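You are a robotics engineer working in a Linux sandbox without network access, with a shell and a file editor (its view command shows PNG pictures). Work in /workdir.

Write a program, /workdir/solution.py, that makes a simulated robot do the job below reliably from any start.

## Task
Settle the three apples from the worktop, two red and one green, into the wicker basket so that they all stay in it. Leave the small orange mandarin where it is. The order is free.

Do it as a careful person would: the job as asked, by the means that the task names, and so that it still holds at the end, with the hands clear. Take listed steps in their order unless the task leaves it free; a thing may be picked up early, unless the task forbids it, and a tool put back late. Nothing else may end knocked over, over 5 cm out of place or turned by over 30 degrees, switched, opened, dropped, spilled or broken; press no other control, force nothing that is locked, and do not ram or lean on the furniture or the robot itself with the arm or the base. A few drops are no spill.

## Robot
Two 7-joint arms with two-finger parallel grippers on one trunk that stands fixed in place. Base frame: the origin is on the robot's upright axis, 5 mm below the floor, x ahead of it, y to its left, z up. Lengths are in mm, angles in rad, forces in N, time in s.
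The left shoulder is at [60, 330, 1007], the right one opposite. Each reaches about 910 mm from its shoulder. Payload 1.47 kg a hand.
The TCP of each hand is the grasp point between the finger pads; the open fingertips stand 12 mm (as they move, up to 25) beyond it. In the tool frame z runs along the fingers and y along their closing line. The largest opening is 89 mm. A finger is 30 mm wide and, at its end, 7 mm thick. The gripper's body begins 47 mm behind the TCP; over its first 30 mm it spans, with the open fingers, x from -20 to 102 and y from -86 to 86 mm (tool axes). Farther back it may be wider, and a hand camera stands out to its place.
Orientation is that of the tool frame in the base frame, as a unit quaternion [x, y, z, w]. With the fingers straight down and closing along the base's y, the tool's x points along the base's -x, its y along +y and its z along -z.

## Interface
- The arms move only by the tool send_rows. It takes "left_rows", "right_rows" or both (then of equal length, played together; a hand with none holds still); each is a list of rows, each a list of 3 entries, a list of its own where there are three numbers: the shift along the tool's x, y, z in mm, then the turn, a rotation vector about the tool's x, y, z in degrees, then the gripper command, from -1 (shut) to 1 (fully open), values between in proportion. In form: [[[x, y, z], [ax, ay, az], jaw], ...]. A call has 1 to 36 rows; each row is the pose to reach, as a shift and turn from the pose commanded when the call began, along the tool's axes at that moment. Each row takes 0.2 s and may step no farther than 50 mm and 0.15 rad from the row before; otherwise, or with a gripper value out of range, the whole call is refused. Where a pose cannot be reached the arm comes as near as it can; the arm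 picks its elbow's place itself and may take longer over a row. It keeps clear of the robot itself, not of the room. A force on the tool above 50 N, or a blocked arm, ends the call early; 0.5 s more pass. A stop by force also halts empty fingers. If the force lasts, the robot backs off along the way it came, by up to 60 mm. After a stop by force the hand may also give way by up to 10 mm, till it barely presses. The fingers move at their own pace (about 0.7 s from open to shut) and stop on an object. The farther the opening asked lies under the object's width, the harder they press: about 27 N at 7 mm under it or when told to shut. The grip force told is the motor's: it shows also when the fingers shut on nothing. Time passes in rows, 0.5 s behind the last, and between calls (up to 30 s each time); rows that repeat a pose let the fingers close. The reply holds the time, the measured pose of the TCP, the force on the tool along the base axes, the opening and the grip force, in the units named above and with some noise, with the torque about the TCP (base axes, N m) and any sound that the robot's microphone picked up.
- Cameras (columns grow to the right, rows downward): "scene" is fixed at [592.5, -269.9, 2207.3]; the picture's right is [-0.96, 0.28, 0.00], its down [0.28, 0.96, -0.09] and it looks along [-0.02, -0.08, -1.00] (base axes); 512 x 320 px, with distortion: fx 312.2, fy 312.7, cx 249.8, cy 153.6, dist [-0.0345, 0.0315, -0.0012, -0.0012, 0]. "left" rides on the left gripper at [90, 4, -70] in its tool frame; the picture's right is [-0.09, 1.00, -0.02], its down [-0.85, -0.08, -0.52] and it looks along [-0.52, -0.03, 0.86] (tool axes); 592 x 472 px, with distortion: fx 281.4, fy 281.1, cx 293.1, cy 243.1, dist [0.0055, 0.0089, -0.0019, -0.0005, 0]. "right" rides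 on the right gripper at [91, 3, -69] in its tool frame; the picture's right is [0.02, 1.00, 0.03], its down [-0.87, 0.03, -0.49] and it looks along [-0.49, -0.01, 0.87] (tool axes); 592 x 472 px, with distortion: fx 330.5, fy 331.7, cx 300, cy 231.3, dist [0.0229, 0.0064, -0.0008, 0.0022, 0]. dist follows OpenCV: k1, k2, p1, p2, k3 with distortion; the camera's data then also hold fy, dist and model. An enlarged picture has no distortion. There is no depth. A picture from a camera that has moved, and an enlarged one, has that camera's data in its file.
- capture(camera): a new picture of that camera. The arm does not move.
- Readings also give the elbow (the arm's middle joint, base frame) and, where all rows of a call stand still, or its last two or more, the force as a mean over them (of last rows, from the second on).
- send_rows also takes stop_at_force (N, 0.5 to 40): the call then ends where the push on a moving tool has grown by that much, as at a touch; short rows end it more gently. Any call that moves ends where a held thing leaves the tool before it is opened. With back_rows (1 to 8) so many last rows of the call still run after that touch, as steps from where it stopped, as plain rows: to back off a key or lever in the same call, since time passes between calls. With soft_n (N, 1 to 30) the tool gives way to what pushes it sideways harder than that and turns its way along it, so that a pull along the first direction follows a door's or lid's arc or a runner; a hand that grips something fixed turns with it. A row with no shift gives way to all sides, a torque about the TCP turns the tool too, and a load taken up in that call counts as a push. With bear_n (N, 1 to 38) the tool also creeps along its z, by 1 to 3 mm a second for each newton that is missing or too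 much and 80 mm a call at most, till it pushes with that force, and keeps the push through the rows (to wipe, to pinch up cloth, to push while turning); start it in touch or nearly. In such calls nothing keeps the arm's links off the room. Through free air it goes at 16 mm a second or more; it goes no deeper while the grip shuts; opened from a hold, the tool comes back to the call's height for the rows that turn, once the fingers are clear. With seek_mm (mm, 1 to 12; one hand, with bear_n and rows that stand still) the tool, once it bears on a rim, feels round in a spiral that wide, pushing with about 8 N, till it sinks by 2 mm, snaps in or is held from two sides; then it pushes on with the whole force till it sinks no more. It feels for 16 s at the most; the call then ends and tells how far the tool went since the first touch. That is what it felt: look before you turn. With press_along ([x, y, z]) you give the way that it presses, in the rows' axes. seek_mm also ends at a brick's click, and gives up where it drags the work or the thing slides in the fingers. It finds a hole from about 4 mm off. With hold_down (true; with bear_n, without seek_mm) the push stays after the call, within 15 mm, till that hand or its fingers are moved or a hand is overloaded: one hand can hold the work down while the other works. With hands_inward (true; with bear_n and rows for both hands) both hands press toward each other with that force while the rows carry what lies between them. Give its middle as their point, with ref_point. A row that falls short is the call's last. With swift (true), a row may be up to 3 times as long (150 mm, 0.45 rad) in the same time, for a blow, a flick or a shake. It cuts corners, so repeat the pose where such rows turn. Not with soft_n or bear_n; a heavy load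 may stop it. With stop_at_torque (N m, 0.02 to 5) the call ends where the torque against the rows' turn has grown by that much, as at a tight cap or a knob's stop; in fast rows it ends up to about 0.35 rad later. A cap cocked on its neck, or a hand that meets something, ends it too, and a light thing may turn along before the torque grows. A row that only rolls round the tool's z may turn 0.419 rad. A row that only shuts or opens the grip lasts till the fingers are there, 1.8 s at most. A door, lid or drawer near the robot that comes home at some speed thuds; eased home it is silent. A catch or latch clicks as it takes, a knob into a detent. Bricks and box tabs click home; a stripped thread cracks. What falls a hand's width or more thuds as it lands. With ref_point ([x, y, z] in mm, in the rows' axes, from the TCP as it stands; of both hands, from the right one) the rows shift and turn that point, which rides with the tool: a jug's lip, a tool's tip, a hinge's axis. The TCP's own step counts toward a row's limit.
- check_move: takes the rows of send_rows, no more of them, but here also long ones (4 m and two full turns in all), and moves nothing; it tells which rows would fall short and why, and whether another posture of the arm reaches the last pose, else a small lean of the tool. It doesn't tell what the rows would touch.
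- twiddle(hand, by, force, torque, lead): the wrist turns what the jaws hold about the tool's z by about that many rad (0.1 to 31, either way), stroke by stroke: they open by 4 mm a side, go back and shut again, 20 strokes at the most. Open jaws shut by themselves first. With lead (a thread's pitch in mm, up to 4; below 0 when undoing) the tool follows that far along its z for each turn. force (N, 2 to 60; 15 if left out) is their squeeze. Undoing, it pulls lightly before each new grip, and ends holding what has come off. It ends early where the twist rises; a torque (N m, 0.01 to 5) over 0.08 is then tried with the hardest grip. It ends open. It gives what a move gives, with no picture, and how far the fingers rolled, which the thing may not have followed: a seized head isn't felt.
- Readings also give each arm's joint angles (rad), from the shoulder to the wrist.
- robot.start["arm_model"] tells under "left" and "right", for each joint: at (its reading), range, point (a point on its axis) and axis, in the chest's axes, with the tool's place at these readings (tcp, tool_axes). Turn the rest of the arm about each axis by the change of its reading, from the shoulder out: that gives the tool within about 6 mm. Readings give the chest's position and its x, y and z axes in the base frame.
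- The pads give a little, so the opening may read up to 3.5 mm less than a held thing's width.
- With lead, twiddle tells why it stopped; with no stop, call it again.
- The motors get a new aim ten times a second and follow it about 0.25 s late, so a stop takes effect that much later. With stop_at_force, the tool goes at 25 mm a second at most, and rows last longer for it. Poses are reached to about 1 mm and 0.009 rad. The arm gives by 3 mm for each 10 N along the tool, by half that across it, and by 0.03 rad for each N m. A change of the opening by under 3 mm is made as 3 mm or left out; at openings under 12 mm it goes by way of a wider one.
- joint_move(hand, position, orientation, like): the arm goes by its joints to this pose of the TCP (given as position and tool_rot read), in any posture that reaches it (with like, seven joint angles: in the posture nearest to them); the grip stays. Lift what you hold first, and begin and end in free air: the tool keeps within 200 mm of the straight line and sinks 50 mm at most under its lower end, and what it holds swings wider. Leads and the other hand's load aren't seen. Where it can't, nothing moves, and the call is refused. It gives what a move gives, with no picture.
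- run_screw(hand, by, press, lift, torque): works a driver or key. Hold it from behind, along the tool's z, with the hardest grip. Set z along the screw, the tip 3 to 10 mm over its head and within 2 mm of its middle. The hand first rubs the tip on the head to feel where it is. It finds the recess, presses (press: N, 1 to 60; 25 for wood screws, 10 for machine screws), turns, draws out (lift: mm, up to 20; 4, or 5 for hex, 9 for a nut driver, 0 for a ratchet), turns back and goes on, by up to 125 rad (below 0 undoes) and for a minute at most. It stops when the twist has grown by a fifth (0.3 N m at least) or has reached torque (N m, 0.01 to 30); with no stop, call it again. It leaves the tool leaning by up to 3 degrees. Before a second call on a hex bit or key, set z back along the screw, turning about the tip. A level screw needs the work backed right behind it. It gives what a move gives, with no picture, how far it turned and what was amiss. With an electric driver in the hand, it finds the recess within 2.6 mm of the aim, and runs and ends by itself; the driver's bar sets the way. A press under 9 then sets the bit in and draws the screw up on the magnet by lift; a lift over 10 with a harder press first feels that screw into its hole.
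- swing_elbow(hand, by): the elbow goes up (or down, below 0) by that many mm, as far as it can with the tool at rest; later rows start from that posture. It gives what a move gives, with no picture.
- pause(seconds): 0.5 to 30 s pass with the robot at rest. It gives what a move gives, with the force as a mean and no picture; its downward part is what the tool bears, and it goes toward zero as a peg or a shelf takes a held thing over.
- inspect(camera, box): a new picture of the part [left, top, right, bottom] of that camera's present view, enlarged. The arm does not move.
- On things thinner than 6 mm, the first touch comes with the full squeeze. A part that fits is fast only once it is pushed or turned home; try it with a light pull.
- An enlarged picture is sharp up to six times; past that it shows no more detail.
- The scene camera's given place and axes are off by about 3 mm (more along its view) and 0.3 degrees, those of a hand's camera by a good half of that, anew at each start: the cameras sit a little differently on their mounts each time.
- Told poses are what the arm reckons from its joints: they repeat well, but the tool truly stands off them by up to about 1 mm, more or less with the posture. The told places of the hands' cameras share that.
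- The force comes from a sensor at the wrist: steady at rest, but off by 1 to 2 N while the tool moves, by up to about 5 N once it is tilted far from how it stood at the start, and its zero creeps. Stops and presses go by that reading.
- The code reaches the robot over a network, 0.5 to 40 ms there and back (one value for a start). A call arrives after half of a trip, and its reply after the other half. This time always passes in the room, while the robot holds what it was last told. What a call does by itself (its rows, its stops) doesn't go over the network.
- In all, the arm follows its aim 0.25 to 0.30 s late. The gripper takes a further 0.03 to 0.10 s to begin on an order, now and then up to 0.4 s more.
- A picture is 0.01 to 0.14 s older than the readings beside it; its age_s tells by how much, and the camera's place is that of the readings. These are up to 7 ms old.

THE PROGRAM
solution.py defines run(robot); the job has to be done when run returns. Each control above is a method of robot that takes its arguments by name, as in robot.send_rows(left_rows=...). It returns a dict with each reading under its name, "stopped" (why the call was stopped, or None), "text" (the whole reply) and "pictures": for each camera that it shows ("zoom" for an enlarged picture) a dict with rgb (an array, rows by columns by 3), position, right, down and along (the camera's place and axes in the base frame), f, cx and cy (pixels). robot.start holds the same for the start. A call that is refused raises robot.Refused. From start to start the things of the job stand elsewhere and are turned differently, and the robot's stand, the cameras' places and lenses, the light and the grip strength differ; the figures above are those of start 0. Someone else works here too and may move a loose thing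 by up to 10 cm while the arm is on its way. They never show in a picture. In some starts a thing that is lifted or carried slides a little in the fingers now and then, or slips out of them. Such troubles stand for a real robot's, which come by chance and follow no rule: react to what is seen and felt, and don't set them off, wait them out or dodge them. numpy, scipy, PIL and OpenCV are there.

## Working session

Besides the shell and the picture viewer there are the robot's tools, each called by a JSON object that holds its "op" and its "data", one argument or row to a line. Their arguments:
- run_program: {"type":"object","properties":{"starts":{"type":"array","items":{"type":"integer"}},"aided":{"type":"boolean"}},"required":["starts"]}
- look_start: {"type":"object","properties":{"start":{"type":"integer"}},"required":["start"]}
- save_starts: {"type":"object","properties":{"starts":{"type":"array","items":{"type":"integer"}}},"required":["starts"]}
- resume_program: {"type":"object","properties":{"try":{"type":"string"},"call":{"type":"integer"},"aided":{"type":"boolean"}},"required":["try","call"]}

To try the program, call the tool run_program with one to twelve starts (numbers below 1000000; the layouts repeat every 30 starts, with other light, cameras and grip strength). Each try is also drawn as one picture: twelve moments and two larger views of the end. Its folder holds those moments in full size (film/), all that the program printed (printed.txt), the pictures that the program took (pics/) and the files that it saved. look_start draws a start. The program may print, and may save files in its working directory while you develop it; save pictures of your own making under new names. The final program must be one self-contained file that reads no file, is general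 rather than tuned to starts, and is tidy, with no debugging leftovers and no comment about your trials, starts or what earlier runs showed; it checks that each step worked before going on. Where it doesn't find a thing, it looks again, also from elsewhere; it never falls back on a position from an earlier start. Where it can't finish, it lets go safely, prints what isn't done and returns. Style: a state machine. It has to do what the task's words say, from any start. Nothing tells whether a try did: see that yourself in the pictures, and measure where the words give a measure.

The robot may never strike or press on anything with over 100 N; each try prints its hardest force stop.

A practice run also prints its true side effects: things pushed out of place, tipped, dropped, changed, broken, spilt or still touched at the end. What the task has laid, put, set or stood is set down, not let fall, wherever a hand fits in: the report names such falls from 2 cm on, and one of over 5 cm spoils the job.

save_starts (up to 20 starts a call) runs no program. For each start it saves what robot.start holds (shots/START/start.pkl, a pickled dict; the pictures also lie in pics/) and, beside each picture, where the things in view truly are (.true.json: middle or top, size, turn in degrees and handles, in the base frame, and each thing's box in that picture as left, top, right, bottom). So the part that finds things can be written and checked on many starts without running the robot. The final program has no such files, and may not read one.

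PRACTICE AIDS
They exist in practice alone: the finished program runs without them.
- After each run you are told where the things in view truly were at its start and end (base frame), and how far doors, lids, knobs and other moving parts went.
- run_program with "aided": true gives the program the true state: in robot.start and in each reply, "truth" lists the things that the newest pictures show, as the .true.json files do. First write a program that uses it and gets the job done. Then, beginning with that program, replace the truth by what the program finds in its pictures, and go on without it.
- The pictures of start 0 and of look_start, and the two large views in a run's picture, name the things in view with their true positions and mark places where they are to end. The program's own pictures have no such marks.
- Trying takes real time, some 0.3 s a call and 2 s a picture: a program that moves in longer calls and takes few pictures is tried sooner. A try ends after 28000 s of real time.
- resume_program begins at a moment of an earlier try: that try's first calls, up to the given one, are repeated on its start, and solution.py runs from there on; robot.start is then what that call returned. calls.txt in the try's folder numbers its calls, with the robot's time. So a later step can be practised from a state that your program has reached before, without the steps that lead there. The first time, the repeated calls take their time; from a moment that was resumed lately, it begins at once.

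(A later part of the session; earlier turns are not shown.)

View /workdir/pics/m0.png

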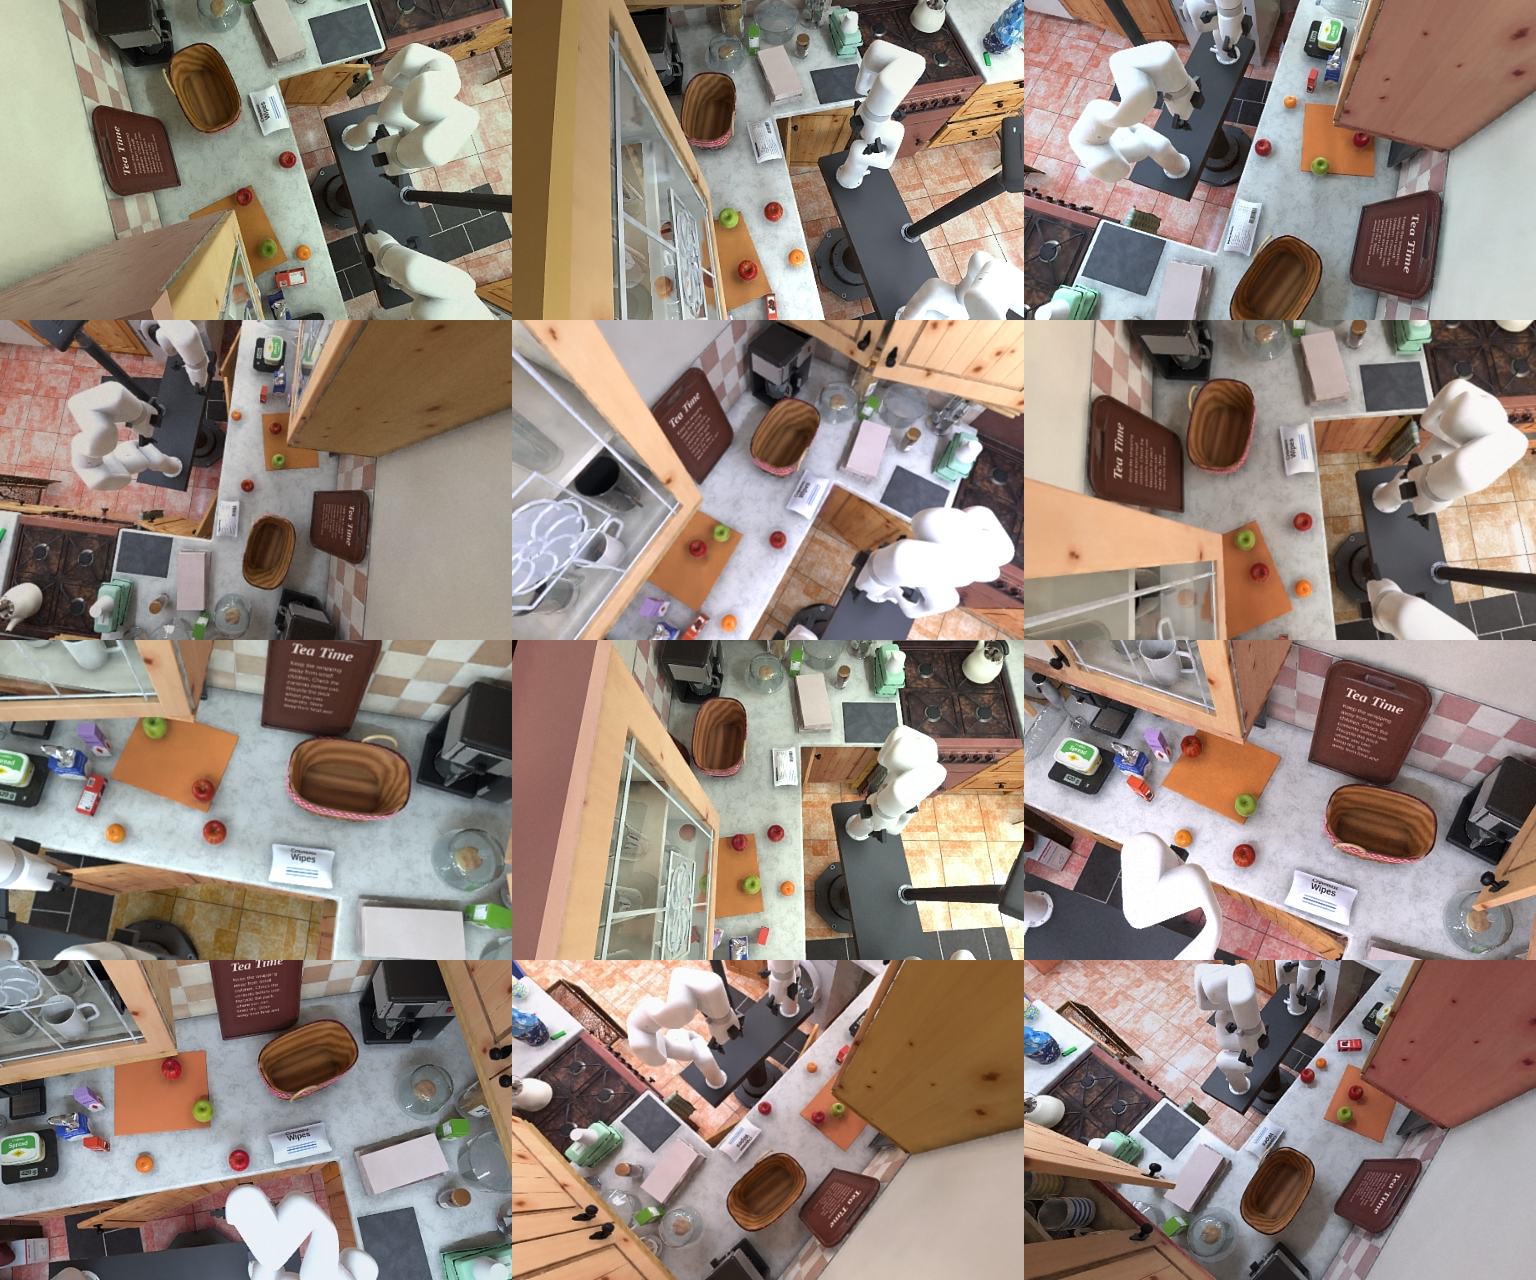

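View /workdir/pics/m1.png

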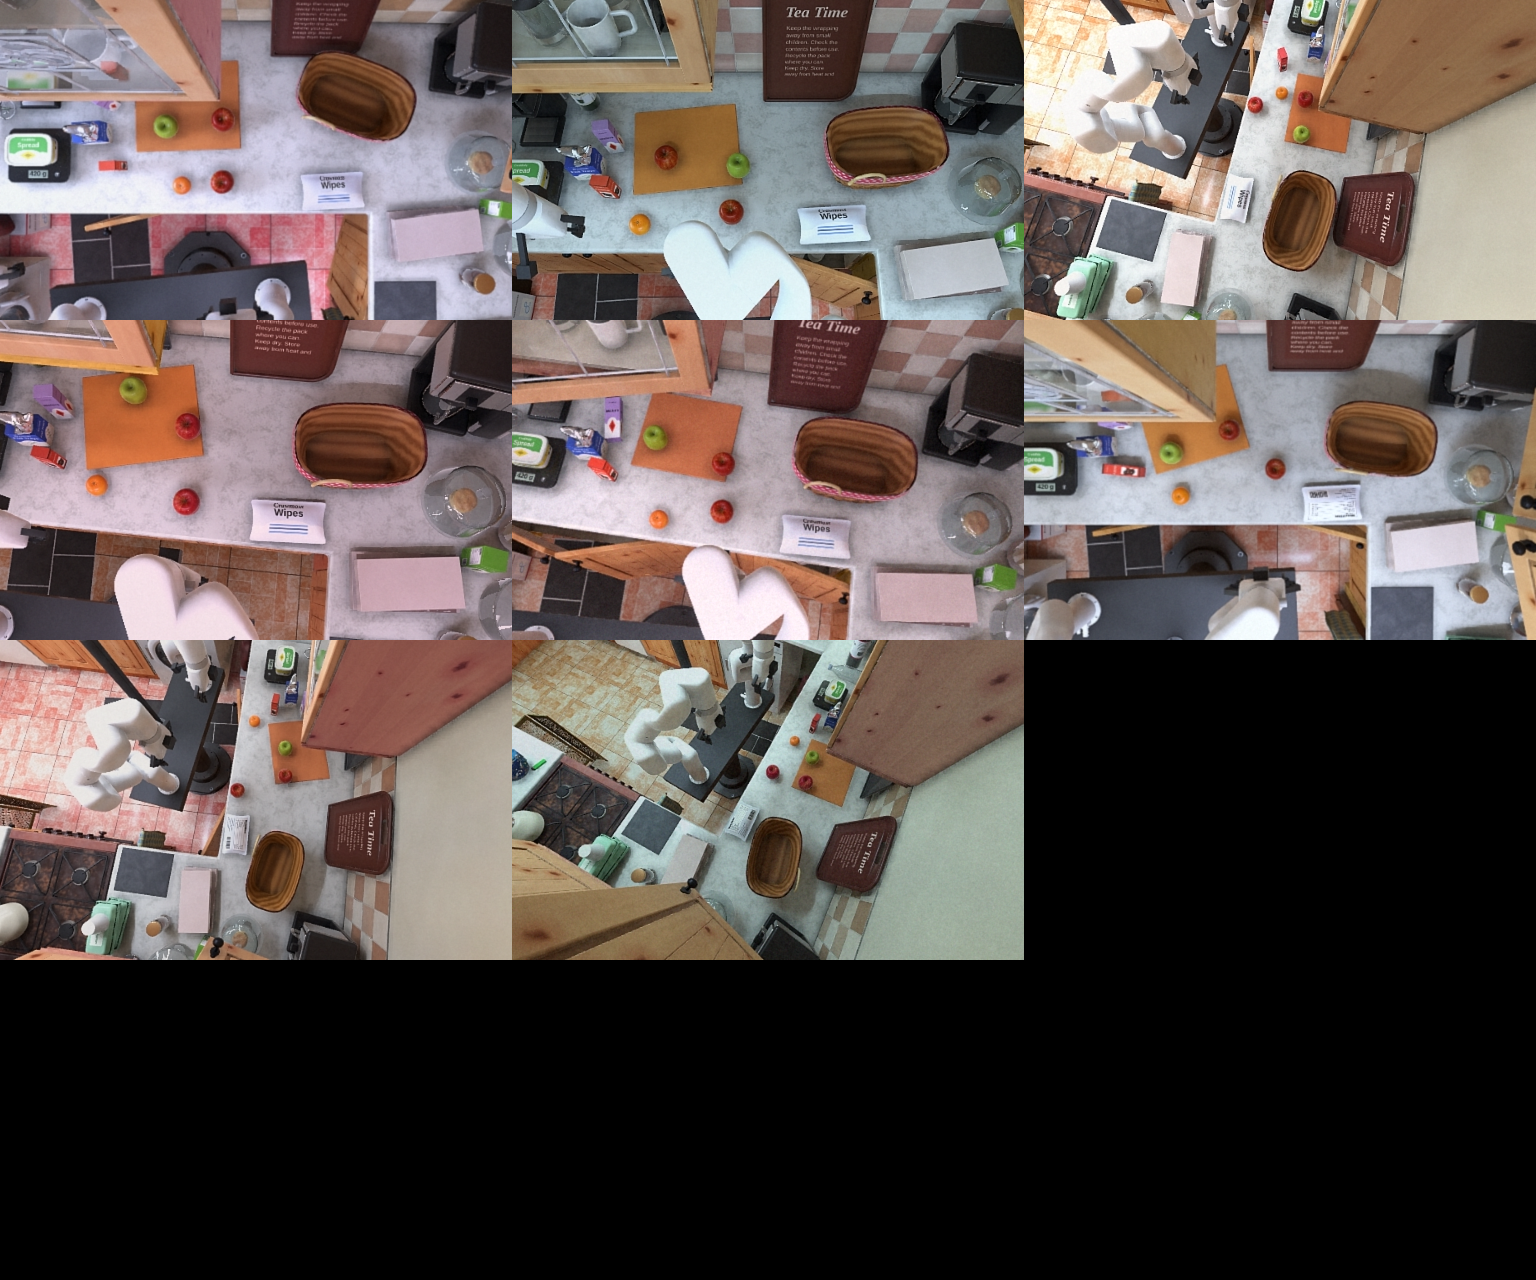

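```bash
cd /workdir; cat > summ.py <<'E'
import json,glob,pickle,sys,os
full=len(sys.argv)>1
for s in sorted(int(x) for x in os.listdir('shots')):
    if full and str(s) not in sys.argv[1:]: continue
    th={}
    for c in ['scene','left','right']:
        for t in json.load(open(f'shots/{s}/pics/000_{c}.true.json'))['things']:
            th.setdefault((t['name'],tuple(t.get('centre',t.get('top',[])))),[t,''])[1]+=c[0]
    st=pickle.load(open(f'shots/{s}/start.pkl','rb'))
    print(s,'L',st['left_position'],'R',st['right_position'],st['right_tool_rot'],st['right_joint angles'],'cam',st['pictures']['scene']['position'],st['pictures']['right']['f'])
    for k,(t,c) in sorted(th.items()):
        if full: print('   ',{a:b for a,b in t.items() if a!='box'},c)
        elif k[0] in('apple','mandarin','wicker basket'): print('   ',k[0][:6],*[int(x) for x in k[1]],'|',*[int(x) for x in t['size']],'|',t['yaw'],t['tilt'],t['foot_top_z'],c)
E
python3 summ.py; python3 - <<'E'
import json,glob,collections
d=collections.defaultdict(list)
for f in sorted(glob.glob('shots/*/pics/*.true.json')):
    for t in json.load(open(f))['things']:
        d[t['name']].append((f.split('/')[1],t))
for k,v in d.items():
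    if k not in('apple','mandarin','wicker basket'): print(k,len(v),v[0])
E
```

```text
0 L [320.4, 1.4, 1305.9] R [222.6, -230.2, 1330.0] [-0.002, 1.0, -0.002, 0.0] [1.031, -0.501, -0.19, 1.318, -0.126, 2.316, -2.367] cam [ 592.5 -269.9 2207.3] 330.5
    apple 427 -311 947 | 72 72 63 | 111.0 0 [915.0, 978.0] slr
    apple 601 3 955 | 72 72 64 | -110.0 0 [923.0, 986.0] slr
    apple 636 -217 954 | 72 72 63 | -175.0 0 [923.0, 986.0] slr
    mandar 470 63 937 | 61 60 44 | -111.0 0 [915.0, 959.0] slr
    wicker 669 -653 1015 | 337 226 200 | 98.0 0 [915.0, 1115.0] slr
1 L [326.6, 329.6, 1229.9] R [192.9, -255.9, 1339.2] [0.001, 1.0, -0.001, 0.001] [1.025, -0.56, -0.159, 1.3, -0.127, 2.393, -2.346] cam [ 605.5  116.  2232.6] 311.8
    apple 475 -213 952 | 74 75 65 | -18.0 0 [920.0, 985.0] slr
    apple 628 -28 960 | 74 75 65 | 77.0 0 [928.0, 992.0] slr
    apple 648 -237 960 | 75 74 66 | -128.0 0 [928.0, 993.0] slr
    wicker 605 -682 1017 | 326 219 193 | -109.0 0 [920.0, 1113.0] slr
2 L [320.1, 11.9, 1297.8] R [283.7, -269.7, 1297.9] [0.0, 1.0, 0.0, 0.0] [1.347, -0.611, -0.443, 1.438, -0.319, 2.243, -2.367] cam [ 682.4 -609.6 2152.3] 353.5
    apple 454 -182 939 | 71 71 62 | -150.0 0 [908.0, 969.0] slr
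    apple 700 -188 947 | 71 71 62 | -163.0 0 [915.0, 978.0] slr
    apple 828 -20 946 | 71 71 62 | -125.0 0 [915.0, 977.0] slr
    mandar 493 61 930 | 58 58 45 | -70.0 0 [908.0, 953.0] slr
    wicker 677 -670 1008 | 337 226 200 | -106.0 0 [908.0, 1108.0] slr
3 L [320.0, -18.4, 1300.1] R [197.3, -251.9, 1353.7] [-0.002, 1.0, 0.002, 0.002] [1.016, -0.492, -0.169, 1.189, -0.122, 2.431, -2.37] cam [ 610.8 -448.4 2198.8] 351.5
    apple 548 -367 946 | 71 71 62 | -61.0 0 [915.0, 977.0] slr
    apple 633 -36 953 | 71 71 62 | 7.0 0 [922.0, 984.0] slr
    apple 683 -209 954 | 71 71 63 | -128.0 0 [922.0, 985.0] slr
    mandar 412 -2 937 | 58 58 44 | -97.0 0 [915.0, 959.0] slr
    wicker 706 -656 1012 | 328 220 195 | -95.0 0 [915.0, 1109.0] slr
4 L [318.6, 38.0, 1304.0] R [249.0, -201.2, 1304.4] [0.0, 1.0, 0.0, 0.0] [1.009, -0.483, -0.194, 1.428, -0.11, 2.187, -2.37] cam [ 411.4   -3.3 2082.4] 289.8
    apple 520 -224 937 | 70 70 61 | 40.0 0 [906.0, 967.0] slr
    apple 724 -121 945 | 70 70 62 | 23.0 0 [914.0, 975.0] slr
    apple 761 -21 944 | 70 70 61 | 136.0 0 [914.0, 975.0] slr
    mandar 501 125 928 | 58 58 44 | -71.0 0 [906.0, 951.0] slr
    wicker 723 -603 1010 | 351 235 208 | -85.0 0 [906.0, 1115.0] slr
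5 L [319.5, -25.2, 1296.5] R [197.9, -252.0, 1342.9] [0.0, 1.0, 0.0, 0.0] [0.941, -0.525, -0.141, 1.269, -0.105, 2.391, -2.4] cam [ 511.8 -156.1 2127.5] 283.3
    apple 438 -257 942 | 69 69 60 | 148.0 0 [911.0, 972.0] slr
    apple 608 -105 950 | 69 69 60 | -79.0 0 [919.0, 980.0] slr
    apple 646 -221 950 | 70 69 61 | 109.0 0 [919.0, 981.0] slr
    mandar 467 -33 934 | 60 59 46 | -96.0 0 [911.0, 957.0] slr
    wicker 683 -618 1008 | 327 219 194 | 75.0 0 [911.0, 1105.0] slr
6 L [320.0, -7.2, 1295.5] R [206.8, -245.6, 1338.4] [0.001, 1.0, 0.001, 0.0] [1.014, -0.524, -0.175, 1.288, -0.12, 2.365, -2.365] cam [ 309.4 -441.4 2154.1] 296.8
    apple 550 -281 937 | 74 74 64 | 17.0 0 [905.0, 970.0] slr
    apple 667 -221 945 | 74 74 64 | -139.0 0 [913.0, 977.0] slr
    apple 850 -17 945 | 74 74 65 | -177.0 0 [913.0, 978.0] slr
    mandar 488 11 928 | 59 59 45 | -116.0 0 [905.0, 950.0] slr
    wicker 766 -630 1005 | 335 224 199 | 92.0 0 [905.0, 1104.0] slr
7 L [326.9, 330.6, 1229.3] R [194.6, -254.7, 1336.3] [-0.001, 1.0, -0.001, 0.0] [1.028, -0.565, -0.161, 1.318, -0.127, 2.381, -2.344] cam [ 524.2  -66.5 2308.5] 295.1
    apple 472 -309 950 | 72 72 62 | -51.0 0 [919.0, 982.0] slr
    apple 591 -116 959 | 72 72 63 | -127.0 0 [927.0, 990.0] slr
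    apple 624 -286 958 | 72 72 62 | -4.0 0 [927.0, 990.0] slr
    wicker 656 -733 1020 | 339 227 201 | -99.0 0 [919.0, 1120.0] slr
8 L [343.7, 406.3, 1293.3] R [273.9, -279.6, 1293.9] [-0.001, 1.0, 0.002, 0.0] [1.215, -0.63, -0.389, 1.487, -0.283, 2.225, -2.426] cam [ 187.9 -559.1 2239.9] 312.1
    apple 454 -330 943 | 75 75 65 | -3.0 0 [910.0, 976.0] slr
    apple 613 -273 951 | 75 75 66 | 52.0 0 [918.0, 984.0] slr
    apple 752 -15 951 | 75 75 65 | 42.0 0 [918.0, 983.0] slr
    mandar 442 -122 932 | 58 58 45 | -100.0 0 [910.0, 955.0] slr
    wicker 662 -696 1006 | 324 217 192 | -84.0 0 [910.0, 1102.0] slr
9 L [335.6, 431.1, 1296.7] R [252.8, -298.4, 1298.1] [-0.001, 1.0, -0.002, 0.0] [1.203, -0.682, -0.351, 1.492, -0.293, 2.283, -2.414] cam [ 221.1 -308.4 2271.7] 289.4
    apple 434 -281 946 | 73 74 64 | -58.0 0 [914.0, 978.0] slr
    apple 617 -176 954 | 74 73 65 | -116.0 0 [922.0, 987.0] slr
    apple 784 -76 954 | 73 74 64 | -17.0 0 [922.0, 986.0] slr
    wicker 730 -549 1011 | 325 218 193 | -71.0 0 [914.0, 1107.0] slr
10 L [320.3, -13.7, 1294.2] R [284.8, -269.4, 1294.0] [0.0, 1.0, 0.0, 0.0] [1.22, -0.588, -0.408, 1.466, -0.278, 2.208, -2.435] cam [ 785.1 -524.7 2110.6] 332.9
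    apple 457 -304 930 | 70 70 61 | 8.0 0 [900.0, 961.0] slr
    apple 687 -163 938 | 70 70 61 | 0.0 0 [908.0, 968.0] slr
    apple 735 -70 939 | 70 70 62 | -83.0 0 [908.0, 969.0] slr
    mandar 484 30 922 | 58 58 44 | -89.0 0 [900.0, 944.0] slr
    wicker 739 -585 1002 | 343 230 203 | -97.0 0 [900.0, 1103.0] slr
11 L [319.3, -24.0, 1292.6] R [294.7, -357.1, 1293.0] [0.0, 1.0, 0.0, 0.0] [-1.173, -0.609, 0.443, 1.461, 0.312, 2.218, 2.534] cam [ 686.1 -735.7 2090.6] 296.0
    apple 416 -167 935 | 75 75 65 | -134.0 0 [902.0, 968.0] slr
    apple 671 -129 943 | 75 75 65 | -111.0 0 [910.0, 975.0] slr
    apple 676 -258 943 | 75 75 66 | 151.0 0 [910.0, 976.0] slr
    mandar 437 -60 924 | 58 58 44 | -91.0 0 [902.0, 946.0] slr
    wicker 591 -721 1003 | 338 227 201 | -91.0 0 [902.0, 1103.0] slr
12 L [327.1, 330.0, 1229.7] R [207.9, -244.0, 1352.9] [0.0, 1.0, 0.001, 0.0] [0.96, -0.457, -0.162, 1.178, -0.106, 2.412, -2.407] cam [ 510.4 -335.2 2305.7] 335.8
    apple 489 -209 951 | 75 75 65 | -94.0 0 [918.0, 984.0] slr
    apple 679 -51 959 | 75 75 66 | 95.0 0 [926.0, 992.0] slr
    apple 682 -230 959 | 75 75 65 | 121.0 0 [926.0, 991.0] slr
    wicker 697 -629 1018 | 335 225 199 | -116.0 0 [918.0, 1118.0] slr
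13 L [320.0, -2.9, 1293.4] R [217.7, -325.4, 1293.8] [-0.001, 1.0, 0.0, 0.001] [1.208, -0.799, -0.295, 1.546, -0.298, 2.347, -2.358] cam [  95.2 -420.5 2116.7] 337.5
    apple 450 -334 934 | 73 73 63 | -151.0 0 [902.0, 965.0] slr
    apple 595 -358 941 | 73 73 64 | -103.0 0 [909.0, 974.0] slr
    apple 632 -135 941 | 73 73 63 | 53.0 0 [909.0, 973.0] slr
    mandar 426 -64 925 | 62 62 46 | -148.0 0 [902.0, 948.0] slr
    wicker 598 -791 1003 | 341 228 202 | -87.0 0 [902.0, 1104.0] slr
14 L [315.7, 52.2, 1305.8] R [263.6, -183.3, 1306.3] [0.001, 1.0, 0.001, 0.001] [0.848, -0.407, -0.119, 1.377, -0.058, 2.164, -2.435] cam [ 634.  -448.9 2138.2] 352.6
    apple 406 -40 933 | 73 73 64 | 71.0 0 [901.0, 965.0] slr
    apple 608 62 941 | 73 73 64 | -81.0 0 [909.0, 973.0] slr
    apple 646 -97 941 | 73 73 65 | -96.0 0 [909.0, 974.0] slr
    mandar 496 59 924 | 58 58 45 | -102.0 0 [901.0, 947.0] slr
    wicker 744 -446 1008 | 360 241 214 | -89.0 0 [901.0, 1115.0] slr
15 L [319.9, 20.8, 1304.1] R [262.1, -290.2, 1304.3] [0.001, 1.0, 0.0, -0.001] [1.147, -0.62, -0.358, 1.445, -0.267, 2.269, -2.464] cam [ 277.2 -411.  2134.9] 277.6
    apple 472 -238 951 | 75 75 65 | -71.0 0 [918.0, 983.0] slr
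    apple 687 -214 958 | 75 75 65 | -41.0 0 [925.0, 991.0] slr
    apple 781 -41 959 | 75 75 66 | -2.0 0 [925.0, 992.0] slr
    mandar 493 20 942 | 59 59 47 | -141.0 0 [918.0, 965.0] slr
    wicker 648 -678 1016 | 331 222 197 | -85.0 0 [918.0, 1115.0] slr
16 L [327.1, 329.8, 1302.6] R [261.3, -291.6, 1302.5] [0.001, 1.0, 0.0, 0.0] [1.201, -0.642, -0.368, 1.456, -0.286, 2.274, -2.429] cam [ 197.  -369.9 2193.5] 320.2
    apple 507 -235 938 | 73 74 64 | -22.0 0 [906.0, 970.0] slr
    apple 658 -223 945 | 73 74 64 | -134.0 0 [913.0, 977.0] slr
    apple 730 5 946 | 74 73 65 | -104.0 0 [913.0, 978.0] slr
    wicker 670 -613 1008 | 347 232 206 | -95.0 0 [906.0, 1111.0] slr
17 L [326.9, 330.0, 1293.3] R [282.1, -367.1, 1293.2] [-0.001, 1.0, 0.0, 0.0] [-1.197, -0.63, 0.412, 1.48, 0.302, 2.227, 2.471] cam [ 554.8 -410.5 2289.6] 319.4
    apple 548 -407 942 | 70 70 61 | 131.0 0 [912.0, 973.0] slr
    apple 615 -76 950 | 70 70 62 | -108.0 0 [920.0, 981.0] slr
    apple 679 -267 950 | 70 70 61 | -113.0 0 [920.0, 980.0] slr
    wicker 617 -726 1007 | 322 216 191 | -101.0 0 [912.0, 1103.0] slr
18 L [319.4, -24.0, 1290.0] R [253.5, -298.4, 1289.9] [0.0, 1.0, 0.0, 0.0] [1.208, -0.709, -0.353, 1.536, -0.297, 2.262, -2.398] cam [ 669.8 -547.6 2152.3] 335.4
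    apple 481 -307 937 | 71 72 62 | 164.0 0 [906.0, 969.0] slr
    apple 659 -40 945 | 72 71 63 | 35.0 0 [914.0, 977.0] slr
    apple 693 -181 945 | 71 72 62 | -75.0 0 [914.0, 976.0] slr
    mandar 468 73 930 | 60 60 47 | -111.0 0 [906.0, 953.0] slr
    wicker 741 -627 1003 | 326 219 194 | -93.0 0 [906.0, 1100.0] slr
19 L [318.6, 32.7, 1304.0] R [276.6, -275.4, 1304.1] [-0.002, 1.0, -0.001, 0.001] [1.435, -0.639, -0.447, 1.412, -0.353, 2.288, -2.316] cam [ 715.  -647.8 2102.7] 360.4
    apple 491 -162 946 | 75 75 65 | -99.0 0 [914.0, 979.0] slr
    apple 637 20 954 | 75 75 66 | 123.0 0 [921.0, 987.0] slr
    apple 671 -129 954 | 75 75 65 | 133.0 0 [921.0, 986.0] slr
    mandar 501 75 936 | 58 58 45 | -57.0 0 [914.0, 959.0] slr
    wicker 722 -550 1013 | 336 225 199 | 107.0 0 [914.0, 1113.0] slr
milk jug 6 ('0', {'name': 'milk jug', 'centre': [761.0, 18.0, 1408.0], 'size': [122.0, 78.0, 97.0], 'yaw': -80.0, 'tilt': 0, 'foot_top_z': [1359.0, 1456.0], 'handles': [[770.0, -35.0, 1415.0]]})
kitchen scale tare button 24 ('1', {'name': 'kitchen scale tare button', 'centre': [548.0, 319.0, 966.0], 'handles': [[548.0, 319.0, 968.0]], 'moves': 'slides', 'axis': [0.0, 0.0, -1.0], 'now': -0.0, 'shut_open': [0.0, 2.0], 'box': [260, 321, 273, 332]})
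spread tub 21 ('1', {'name': 'spread tub', 'centre': [626.0, 374.0, 996.0], 'size': [143.0, 98.0, 62.0], 'yaw': -95.0, 'tilt': 0, 'foot_top_z': [965.0, 1027.0], 'box': [247, 347, 358, 434]})
kitchen scale 18 ('1', {'name': 'kitchen scale', 'centre': [612.0, 375.0, 942.0], 'size': [190.0, 170.0, 45.0], 'yaw': -95.0, 'tilt': 0, 'foot_top_z': [920.0, 965.0], 'box': [234, 299, 378, 394]})
crumpled foil 24 ('1', {'name': 'crumpled foil', 'centre': [666.0, 199.0, 1051.0], 'size': [90.0, 56.0, 52.0], 'yaw': -91.0, 'tilt': 0, 'foot_top_z': [1025.0, 1077.0], 'box': [113, 404, 196, 468]})
raisins pack 36 ('1', {'name': 'raisins pack', 'centre': [585.0, 133.0, 946.0], 'size': [51.0, 31.0, 126.0], 'yaw': 82.0, 'tilt': 90, 'foot_top_z': [920.0, 971.0], 'box': [88, 298, 191, 356]})
foil trays box 3 ('1', {'name': 'foil trays box', 'centre': [666.0, 199.0, 972.0], 'size': [85.0, 60.0, 105.0], 'yaw': -91.0, 'tilt': 0, 'foot_top_z': [920.0, 1025.0], 'box': [138, 342, 219, 432]})
wipes packet 6 ('11', {'name': 'wipes packet', 'centre': [408.0, -555.0, 927.0], 'size': [185.0, 103.0, 49.0], 'yaw': -92.0, 'tilt': 0, 'foot_top_z': [902.0, 952.0], 'box': [-4, 204, 39, 265]})
whisk switch 9 ('17', {'name': 'whisk switch', 'centre': [713.0, 447.0, 1162.0], 'handles': [[709.0, 447.0, 1157.0]], 'moves': 'turns', 'axis': [-0.05, -1.0, 0.0], 'pivot': [716.0, 447.0, 1162.0], 'now': 0.0, 'shut_open': [0.0, 22.0], 'box': [342, 473, 353, 488]})
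coffee button 6 ('8', {'name': 'coffee button', 'centre': [712.0, 309.0, 1192.0], 'handles': [[710.0, 309.0, 1192.0]], 'moves': 'slides', 'axis': [1.0, -0.04, 0.0], 'now': -0.0, 'shut_open': [0.0, 3.0], 'box': [205, 429, 218, 444]})
stick whisk 6 ('8', {'name': 'stick whisk', 'centre': [710.0, 436.0, 1052.0], 'size': [69.0, 69.0, 286.0], 'yaw': -92.0, 'tilt': 0, 'foot_top_z': [909.0, 1195.0], 'handles': [[710.0, 436.0, 1090.0]], 'box': [287, 282, 318, 449]})
cola bottle 3 ('8', {'name': 'cola bottle', 'centre': [598.0, 656.0, 1074.0], 'size': [96.0, 96.0, 328.0], 'yaw': -92.0, 'tilt': 0, 'foot_top_z': [910.0, 1238.0], 'box': [395, 239, 519, 396]})
pod drawer 6 ('8', {'name': 'pod drawer', 'centre': [744.0, 320.0, 1111.0], 'handles': [[709.0, 321.0, 1117.0]], 'moves': 'slides', 'axis': [-1.0, 0.04, 0.0], 'now': 0.0, 'shut_open': [0.0, 85.0], 'box': [207, 373, 254, 411]})
```

{"op": "look_start", "data": {
  "start": 2
}}

```text
t: 0.0
left_position: [320.1, 11.9, 1297.8]
left_tool_rot: [0.0, 1.0, -0.001, 0.0]
left_contact_force: [0.0, 0.0, 0.0]
left_ft_torque: [0.0, 0.0, 0.0]
left_width: 88.8
left_grasp_force: 0.1
left_joint angles: [0.976, 0.143, -0.115, 0.84, 0.021, 2.159, -2.269]
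left_elbow: [117.1, 256.0, 1290.1]
right_position: [283.7, -269.7, 1297.9]
right_tool_rot: [0.0, 1.0, 0.0, 0.0]
right_contact_force: [0.0, 0.0, 0.0]
right_ft_torque: [0.0, 0.0, 0.0]
right_width: 88.8
right_grasp_force: 0.1
right_joint angles: [1.347, -0.611, -0.443, 1.438, -0.319, 2.243, -2.367]
right_elbow: [52.9, -461.0, 1273.9]
chest position: [-0.1, -0.0, 1007.0]
chest axes: [[1.0, 0.0003, 0.0], [-0.0003, 1.0, 0.0], [0.0, 0.0, 1.0]]
pictures: runs/002_start2/pics/000_scene.png, runs/002_start2/pics/000_right.png, runs/002_start2/pics/000_left.png
```

```bash
cd /workdir; python3 -c "
from PIL import Image
for k in range(2):
    W=Image.new('RGB',(444*4,354*3))
    for i in range(12):
        s=k*12+i
        if s<20: W.paste(Image.open(f'shots/{s}/pics/000_right.png').resize((444,354),Image.LANCZOS),(444*(i%4),354*(i//4)))
    W.save(f'pics/r{k}.png')
"
```

```text
(no output)
```

View /workdir/pics/r0.png

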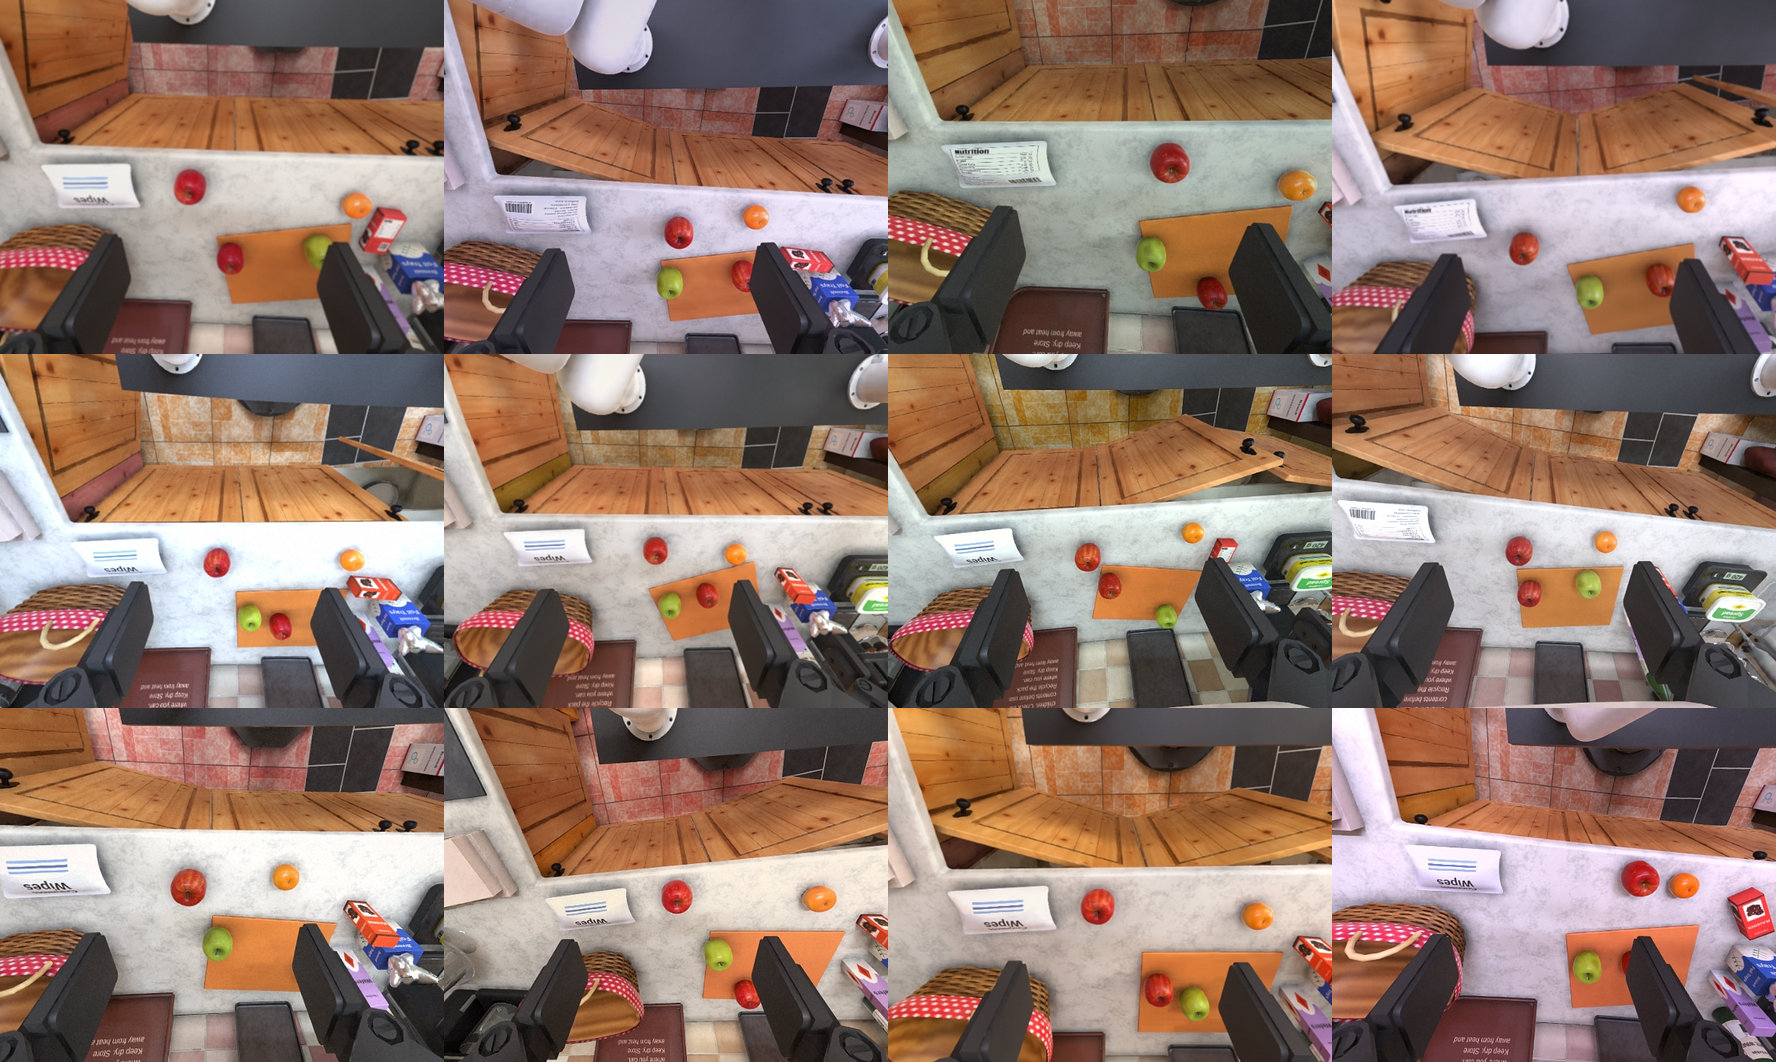

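```bash
mkdir -p /workdir/dev; cd /workdir; cat > dev/lib.py <<'E'
import numpy as np, cv2, pickle
from scipy.spatial.transform import Rotation as Rot, Slerp
SH=np.array([60.,-330.,1007.])
def tool(az,tilt,roll=0.):
    """degrees. camera side outward along az, leaning outward by tilt"""
    return (Rot.from_euler('z',az,degrees=True)*Rot.from_euler('y',-tilt,degrees=True)*Rot.from_euler('x',180,degrees=True)*Rot.from_euler('z',roll,degrees=True))
class Arm:
    def __init__(s,robot):
        s.r=robot; s.last=robot.start
    def pose(s,h='right'):
        return np.array(s.last[h+'_position'],float),Rot.from_quat(s.last[h+'_tool_rot'])
    def rows(s,h,way,jaw,step=40,astep=0.13):
        p0,R0=s.pose(h); rows=[]; pa,Ra=p0,R0
        for p,R in way:
            p=np.array(p,float); rv=(Ra.inv()*R).as_rotvec()
            n=int(max(1,np.ceil(np.linalg.norm(p-pa)/step),np.ceil(np.linalg.norm(rv)/astep)))
            for i in range(1,n+1):
                q=pa+(p-pa)*i/n; Q=Ra*Rot.from_rotvec(rv*i/n)
                rows.append([R0.inv().apply(q-p0).tolist(),np.degrees((R0.inv()*Q).as_rotvec()).tolist(),jaw])
            pa,Ra=p,R
        return rows
    def go(s,p,R,jaw=1.,h='right',step=40,**kw):
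        rows=s.rows(h,[(p,R)],jaw,step)
        s.last=s.r.send_rows(**{h+'_rows':rows[:36]},**kw)
        if len(rows)>36 and not s.last['stopped']: return s.go(p,R,jaw,h,step,**kw)
        q,Q=s.pose(h)
        print(h,'go',np.round(p),'err',np.round(q-p,1),round((Q.inv()*R).magnitude(),3),s.last['stopped'],'J',s.last[h+'_joint angles'],'el',s.last[h+'_elbow'],'F',s.last[h+'_contact_force'],'w',s.last[h+'_width'],'t',s.last['t'],list(s.last.get('pictures',{})))
        return s.last
    def cap(s,c):
        r=s.r.capture(camera=c); return r['pictures'][c]
E
cat > dev/ex1.py <<'E'
def run(robot):
    a=Arm(robot)
    T=robot.start['truth']; print(T)
    T=T['things'] if isinstance(T,dict) else T
    b=[t for t in T if t['name']=='wicker basket'][0]; bc=np.array(b['centre'])
    p,R=a.pose('left')
    a.go([260,300,1290],R,h='left')
    print(a.last['text'])
    r=robot.joint_move(hand='right',position=[380,-330,1220],orientation=tool(0,20).as_quat().tolist(),like=[0,-0.6,0,1.0,0,1.3,0])
    print(r['text']); a.last=r
    a.cap('scene'); a.cap('right')
    for az,tl,p in [(30,50,[430,-200,1180]),(30,90,[430,-200,1250]),(0,90,[450,-330,1250]),(0,110,[450,-330,1330]),(-40,110,[400,-560,1330]),(-40,70,[420,-560,1250]),(-25,50,[500,-560,1250])]:
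        a.go(p,tool(az,tl)); a.cap('right')
    az=np.degrees(np.arctan2(bc[1]+330,bc[0]-60)); u=np.array([np.cos(np.radians(az)),np.sin(np.radians(az)),0])
    for d,z,tl,dy in [(-120,1280,45,0),(-60,1220,35,0),(-60,1220,35,100),(-60,1220,35,-60),(-20,1130,30,0)]:
        p=bc+u*d; p[2]=z; p[1]+=dy
        print(robot.check_move(right_rows=a.rows('right',[(p,tool(az,tl))],1.))['text'])
        a.go(p,tool(az,tl)); a.cap('right')
    a.cap('scene')
    a.go([380,-330,1220],tool(0,30))
    c=a.cap('scene')
    r=robot.inspect(camera='scene',box=[140,25,270,150]); print(r['text'],{k:v for k,v in r['pictures']['zoom'].items() if k!='rgb'},r['pictures']['zoom']['rgb'].shape)
    a.go([380,-220,1150],tool(0,0))
    r=robot.joint_move(hand='left',position=[380,330,1220],orientation=tool(0,20).as_quat().tolist(),like=[0,0.6,0,1.0,0,1.3,0]); a.last=r; print(r['text'])
    a.go([380,200,1180],tool(-80,40),h='left')
    a.go([400,20,1190],tool(-90,110),h='left'); a.cap('left'); a.cap('scene')
    for roll in (45,90,-45,-90):
        a.go([380,-220,1150],tool(0,0,roll)); a.cap('left')
    a.go([380,-220,1151],tool(0,0,-90),jaw=0.62); robot.pause(seconds=1); a.cap('left'); a.cap('right')
E
cat dev/lib.py dev/ex1.py > solution.py
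```

```text
(no output)
```

{"op": "run_program", "data": {
  "starts": [0],
  "aided": true
}}

```text
start 0: the program ran to its end; ended at 47 s after 55 calls; force stops 0; side effects: none; picture: runs/003_start0/film.png
truly, at the start (base frame, mm): apple middle [636.0, -217.0, 954.0], turned -175.0 degrees; wicker basket middle [669.0, -653.0, 1015.0], turned 98.0 degrees; apple middle [601.0, 3.0, 955.0], turned -110.0 degrees; apple middle [427.0, -311.0, 947.0], turned 111.0 degrees; mandarin middle [470.0, 63.0, 937.0], turned -111.0 degrees; milk jug middle [761.0, 18.0, 1408.0], turned -80.0 degrees
truly, at the end (base frame, mm): apple middle [636.0, -217.0, 954.0], turned -175.0 degrees; wicker basket middle [669.0, -653.0, 1015.0], turned 98.0 degrees; apple middle [601.0, 3.0, 955.0], turned -110.0 degrees; apple middle [427.0, -311.0, 947.0], turned 111.0 degrees; mandarin middle [470.0, 63.0, 937.0], turned -111.0 degrees; raisins pack middle [545.0, 143.0, 931.0], turned -96.0 degrees; crumpled foil middle [620.0, 216.0, 1046.0], turned -86.0 degrees; foil trays box middle [620.0, 216.0, 968.0], turned -86.0 degrees; wipes packet middle [439.0, -528.0, 940.0], turned -87.0 degrees; wafers pack middle [700.0, 149.0, 996.0], turned -80.0 degrees; chopping board middle [706.0, -64.0, 919.0], turned -80.0 degrees; milk jug middle [761.0, 18.0, 1408.0], turned -80.0 degrees
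truly, parts that move: kitchen scale tare button slides from 0 (shut) to 2 (open) mm: -0 at the start, -0 to -0 on the way, -0 at the end; filter basket slides from 0 (shut) to 125 (open) mm: 0 at the start, 0 to 0 on the way, 0 at the end; pod drawer slides from 0 (shut) to 85 (open) mm: 0 at the start, 0 to 0 on the way, 0 at the end
.691, 2.405, -1.552, -2.426] el [77.0, -467.0, 1271.0] F [-0.4, -0.1, 0.1] w 88.8 t 24.8 []
2.55 times; it has an f, cx and cy of its own {'position': array([ 592.5, -269.9, 2207.3]), 'right': array([-0.9605,  0.2783,  0.    ]), 'down': array([ 0.2772,  0.9568, -0.0873]), 'along': array([-0.0243, -0.0839, -0.9962]), 'f': 796.4, 'cx': 370.7, 'cy': 329.0, 'age_s': 0.089} (320, 512, 3)
right go [ 380 -220 1150] err [ 0.1 -0.6  0.6] 0.004 None J [2.672, -0.136, -2.217, 1.408, 3.037, -1.649, -2.7] el [142.1, -325.0, 1293.1] F [-0.5, 0.2, 0.8] w 88.8 t 26.8 []
t: 30.5
left_position: [380.3, 330.2, 1220.3]
left_tool_rot: [0.985, 0.001, 0.171, 0.001]
left_contact_force: [-0.2, -0.5, 0.7]
left_ft_torque: [0.04, 0.02, 0.03]
left_width: 88.8
left_grasp_force: 0.1
left_joint angles: [-0.01, -0.693, 0.003, 2.009, 0.007, 1.48, -0.005]
left_elbow: [-87.0, 328.1, 1266.0]
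right_position: [380.3, -220.6, 1150.4]
right_tool_rot: [1.0, 0.0, 0.0, -0.002]
right_contact_force: [-0.2, 0.2, -0.1]
right_ft_torque: [-0.02, -0.03, 0.0]
right_width: 88.8
right_grasp_force: 0.1
right_joint angles: [2.669, -0.136, -2.213, 1.408, 3.035, -1.649, -2.7]
right_elbow: [142.1, -325.0, 1293.1]
chest position: [-0.1, -0.1, 1007.0]
chest axes: [[1.0, 0.0, 0.0], [0.0, 1.0, 0.0], [0.0, 0.0, 1.0]]
left go [ 380  200 1180] err [-0.1 -0.6 -0.5] 0.004 None J [0.632, -0.712, -0.433, 2.189, 0.36, 1.318, -1.187] el [-52.0, 439.9, 1259.8] F [0.8, -0.6, 1.5] w 88.8 t 33.5 []
left go [ 400   20 1190] err [ 0.5  0.8 -0.8] 0.006 None J [1.587, -0.773, -1.112, 2.475, 1.655, 0.948, -2.405] el [110.0, 517.0, 1233.1] F [2.1, -0.7, 0.6] w 88.8 t 36.0 []
right go [ 380 -220 1150] err [0.5 0.  0. ] 0.002 None J [2.67, -0.145, -2.201, 1.403, 3.023, -1.653, -1.901] el [144.0, -325.2, 1292.0] F [-0.2, -0.2, 0.0] w 88.8 t 37.9 []
right go [ 380 -220 1150] err [-0.1  0.  -0.1] 0.002 None J [2.66, -0.14, -2.196, 1.408, 3.028, -1.651, -1.119] el [142.9, -324.7, 1293.0] F [-0.4, -0.1, 0.0] w 88.8 t 39.9 []
right go [ 380 -220 1150] err [ 0.  -0.3  0.7] 0.399 None J [2.615, -0.15, -2.129, 1.407, 3.011, -1.655, -3.06] el [144.0, -326.9, 1293.1] F [-0.1, -0.4, 0.4] w 88.8 t 43.8 []
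right go [ 380 -220 1150] err [-0.5 -0.3  2. ] 1.168 None J [2.538, -0.161, -2.037, 1.408, 3.0, -1.653, -3.063] el [144.0, -331.1, 1292.0] F [0.3, 0.1, -0.2] w 88.8 t 44.6 []
right go [ 380 -220 1151] err [-0.7 -0.5  0.6] 1.135 None J [2.442, -0.183, -1.902, 1.417, 2.965, -1.651, -3.061] el [146.2, -337.0, 1292.0] F [0.0, -0.2, 0.0] w 72.1 t 45.9 []
```

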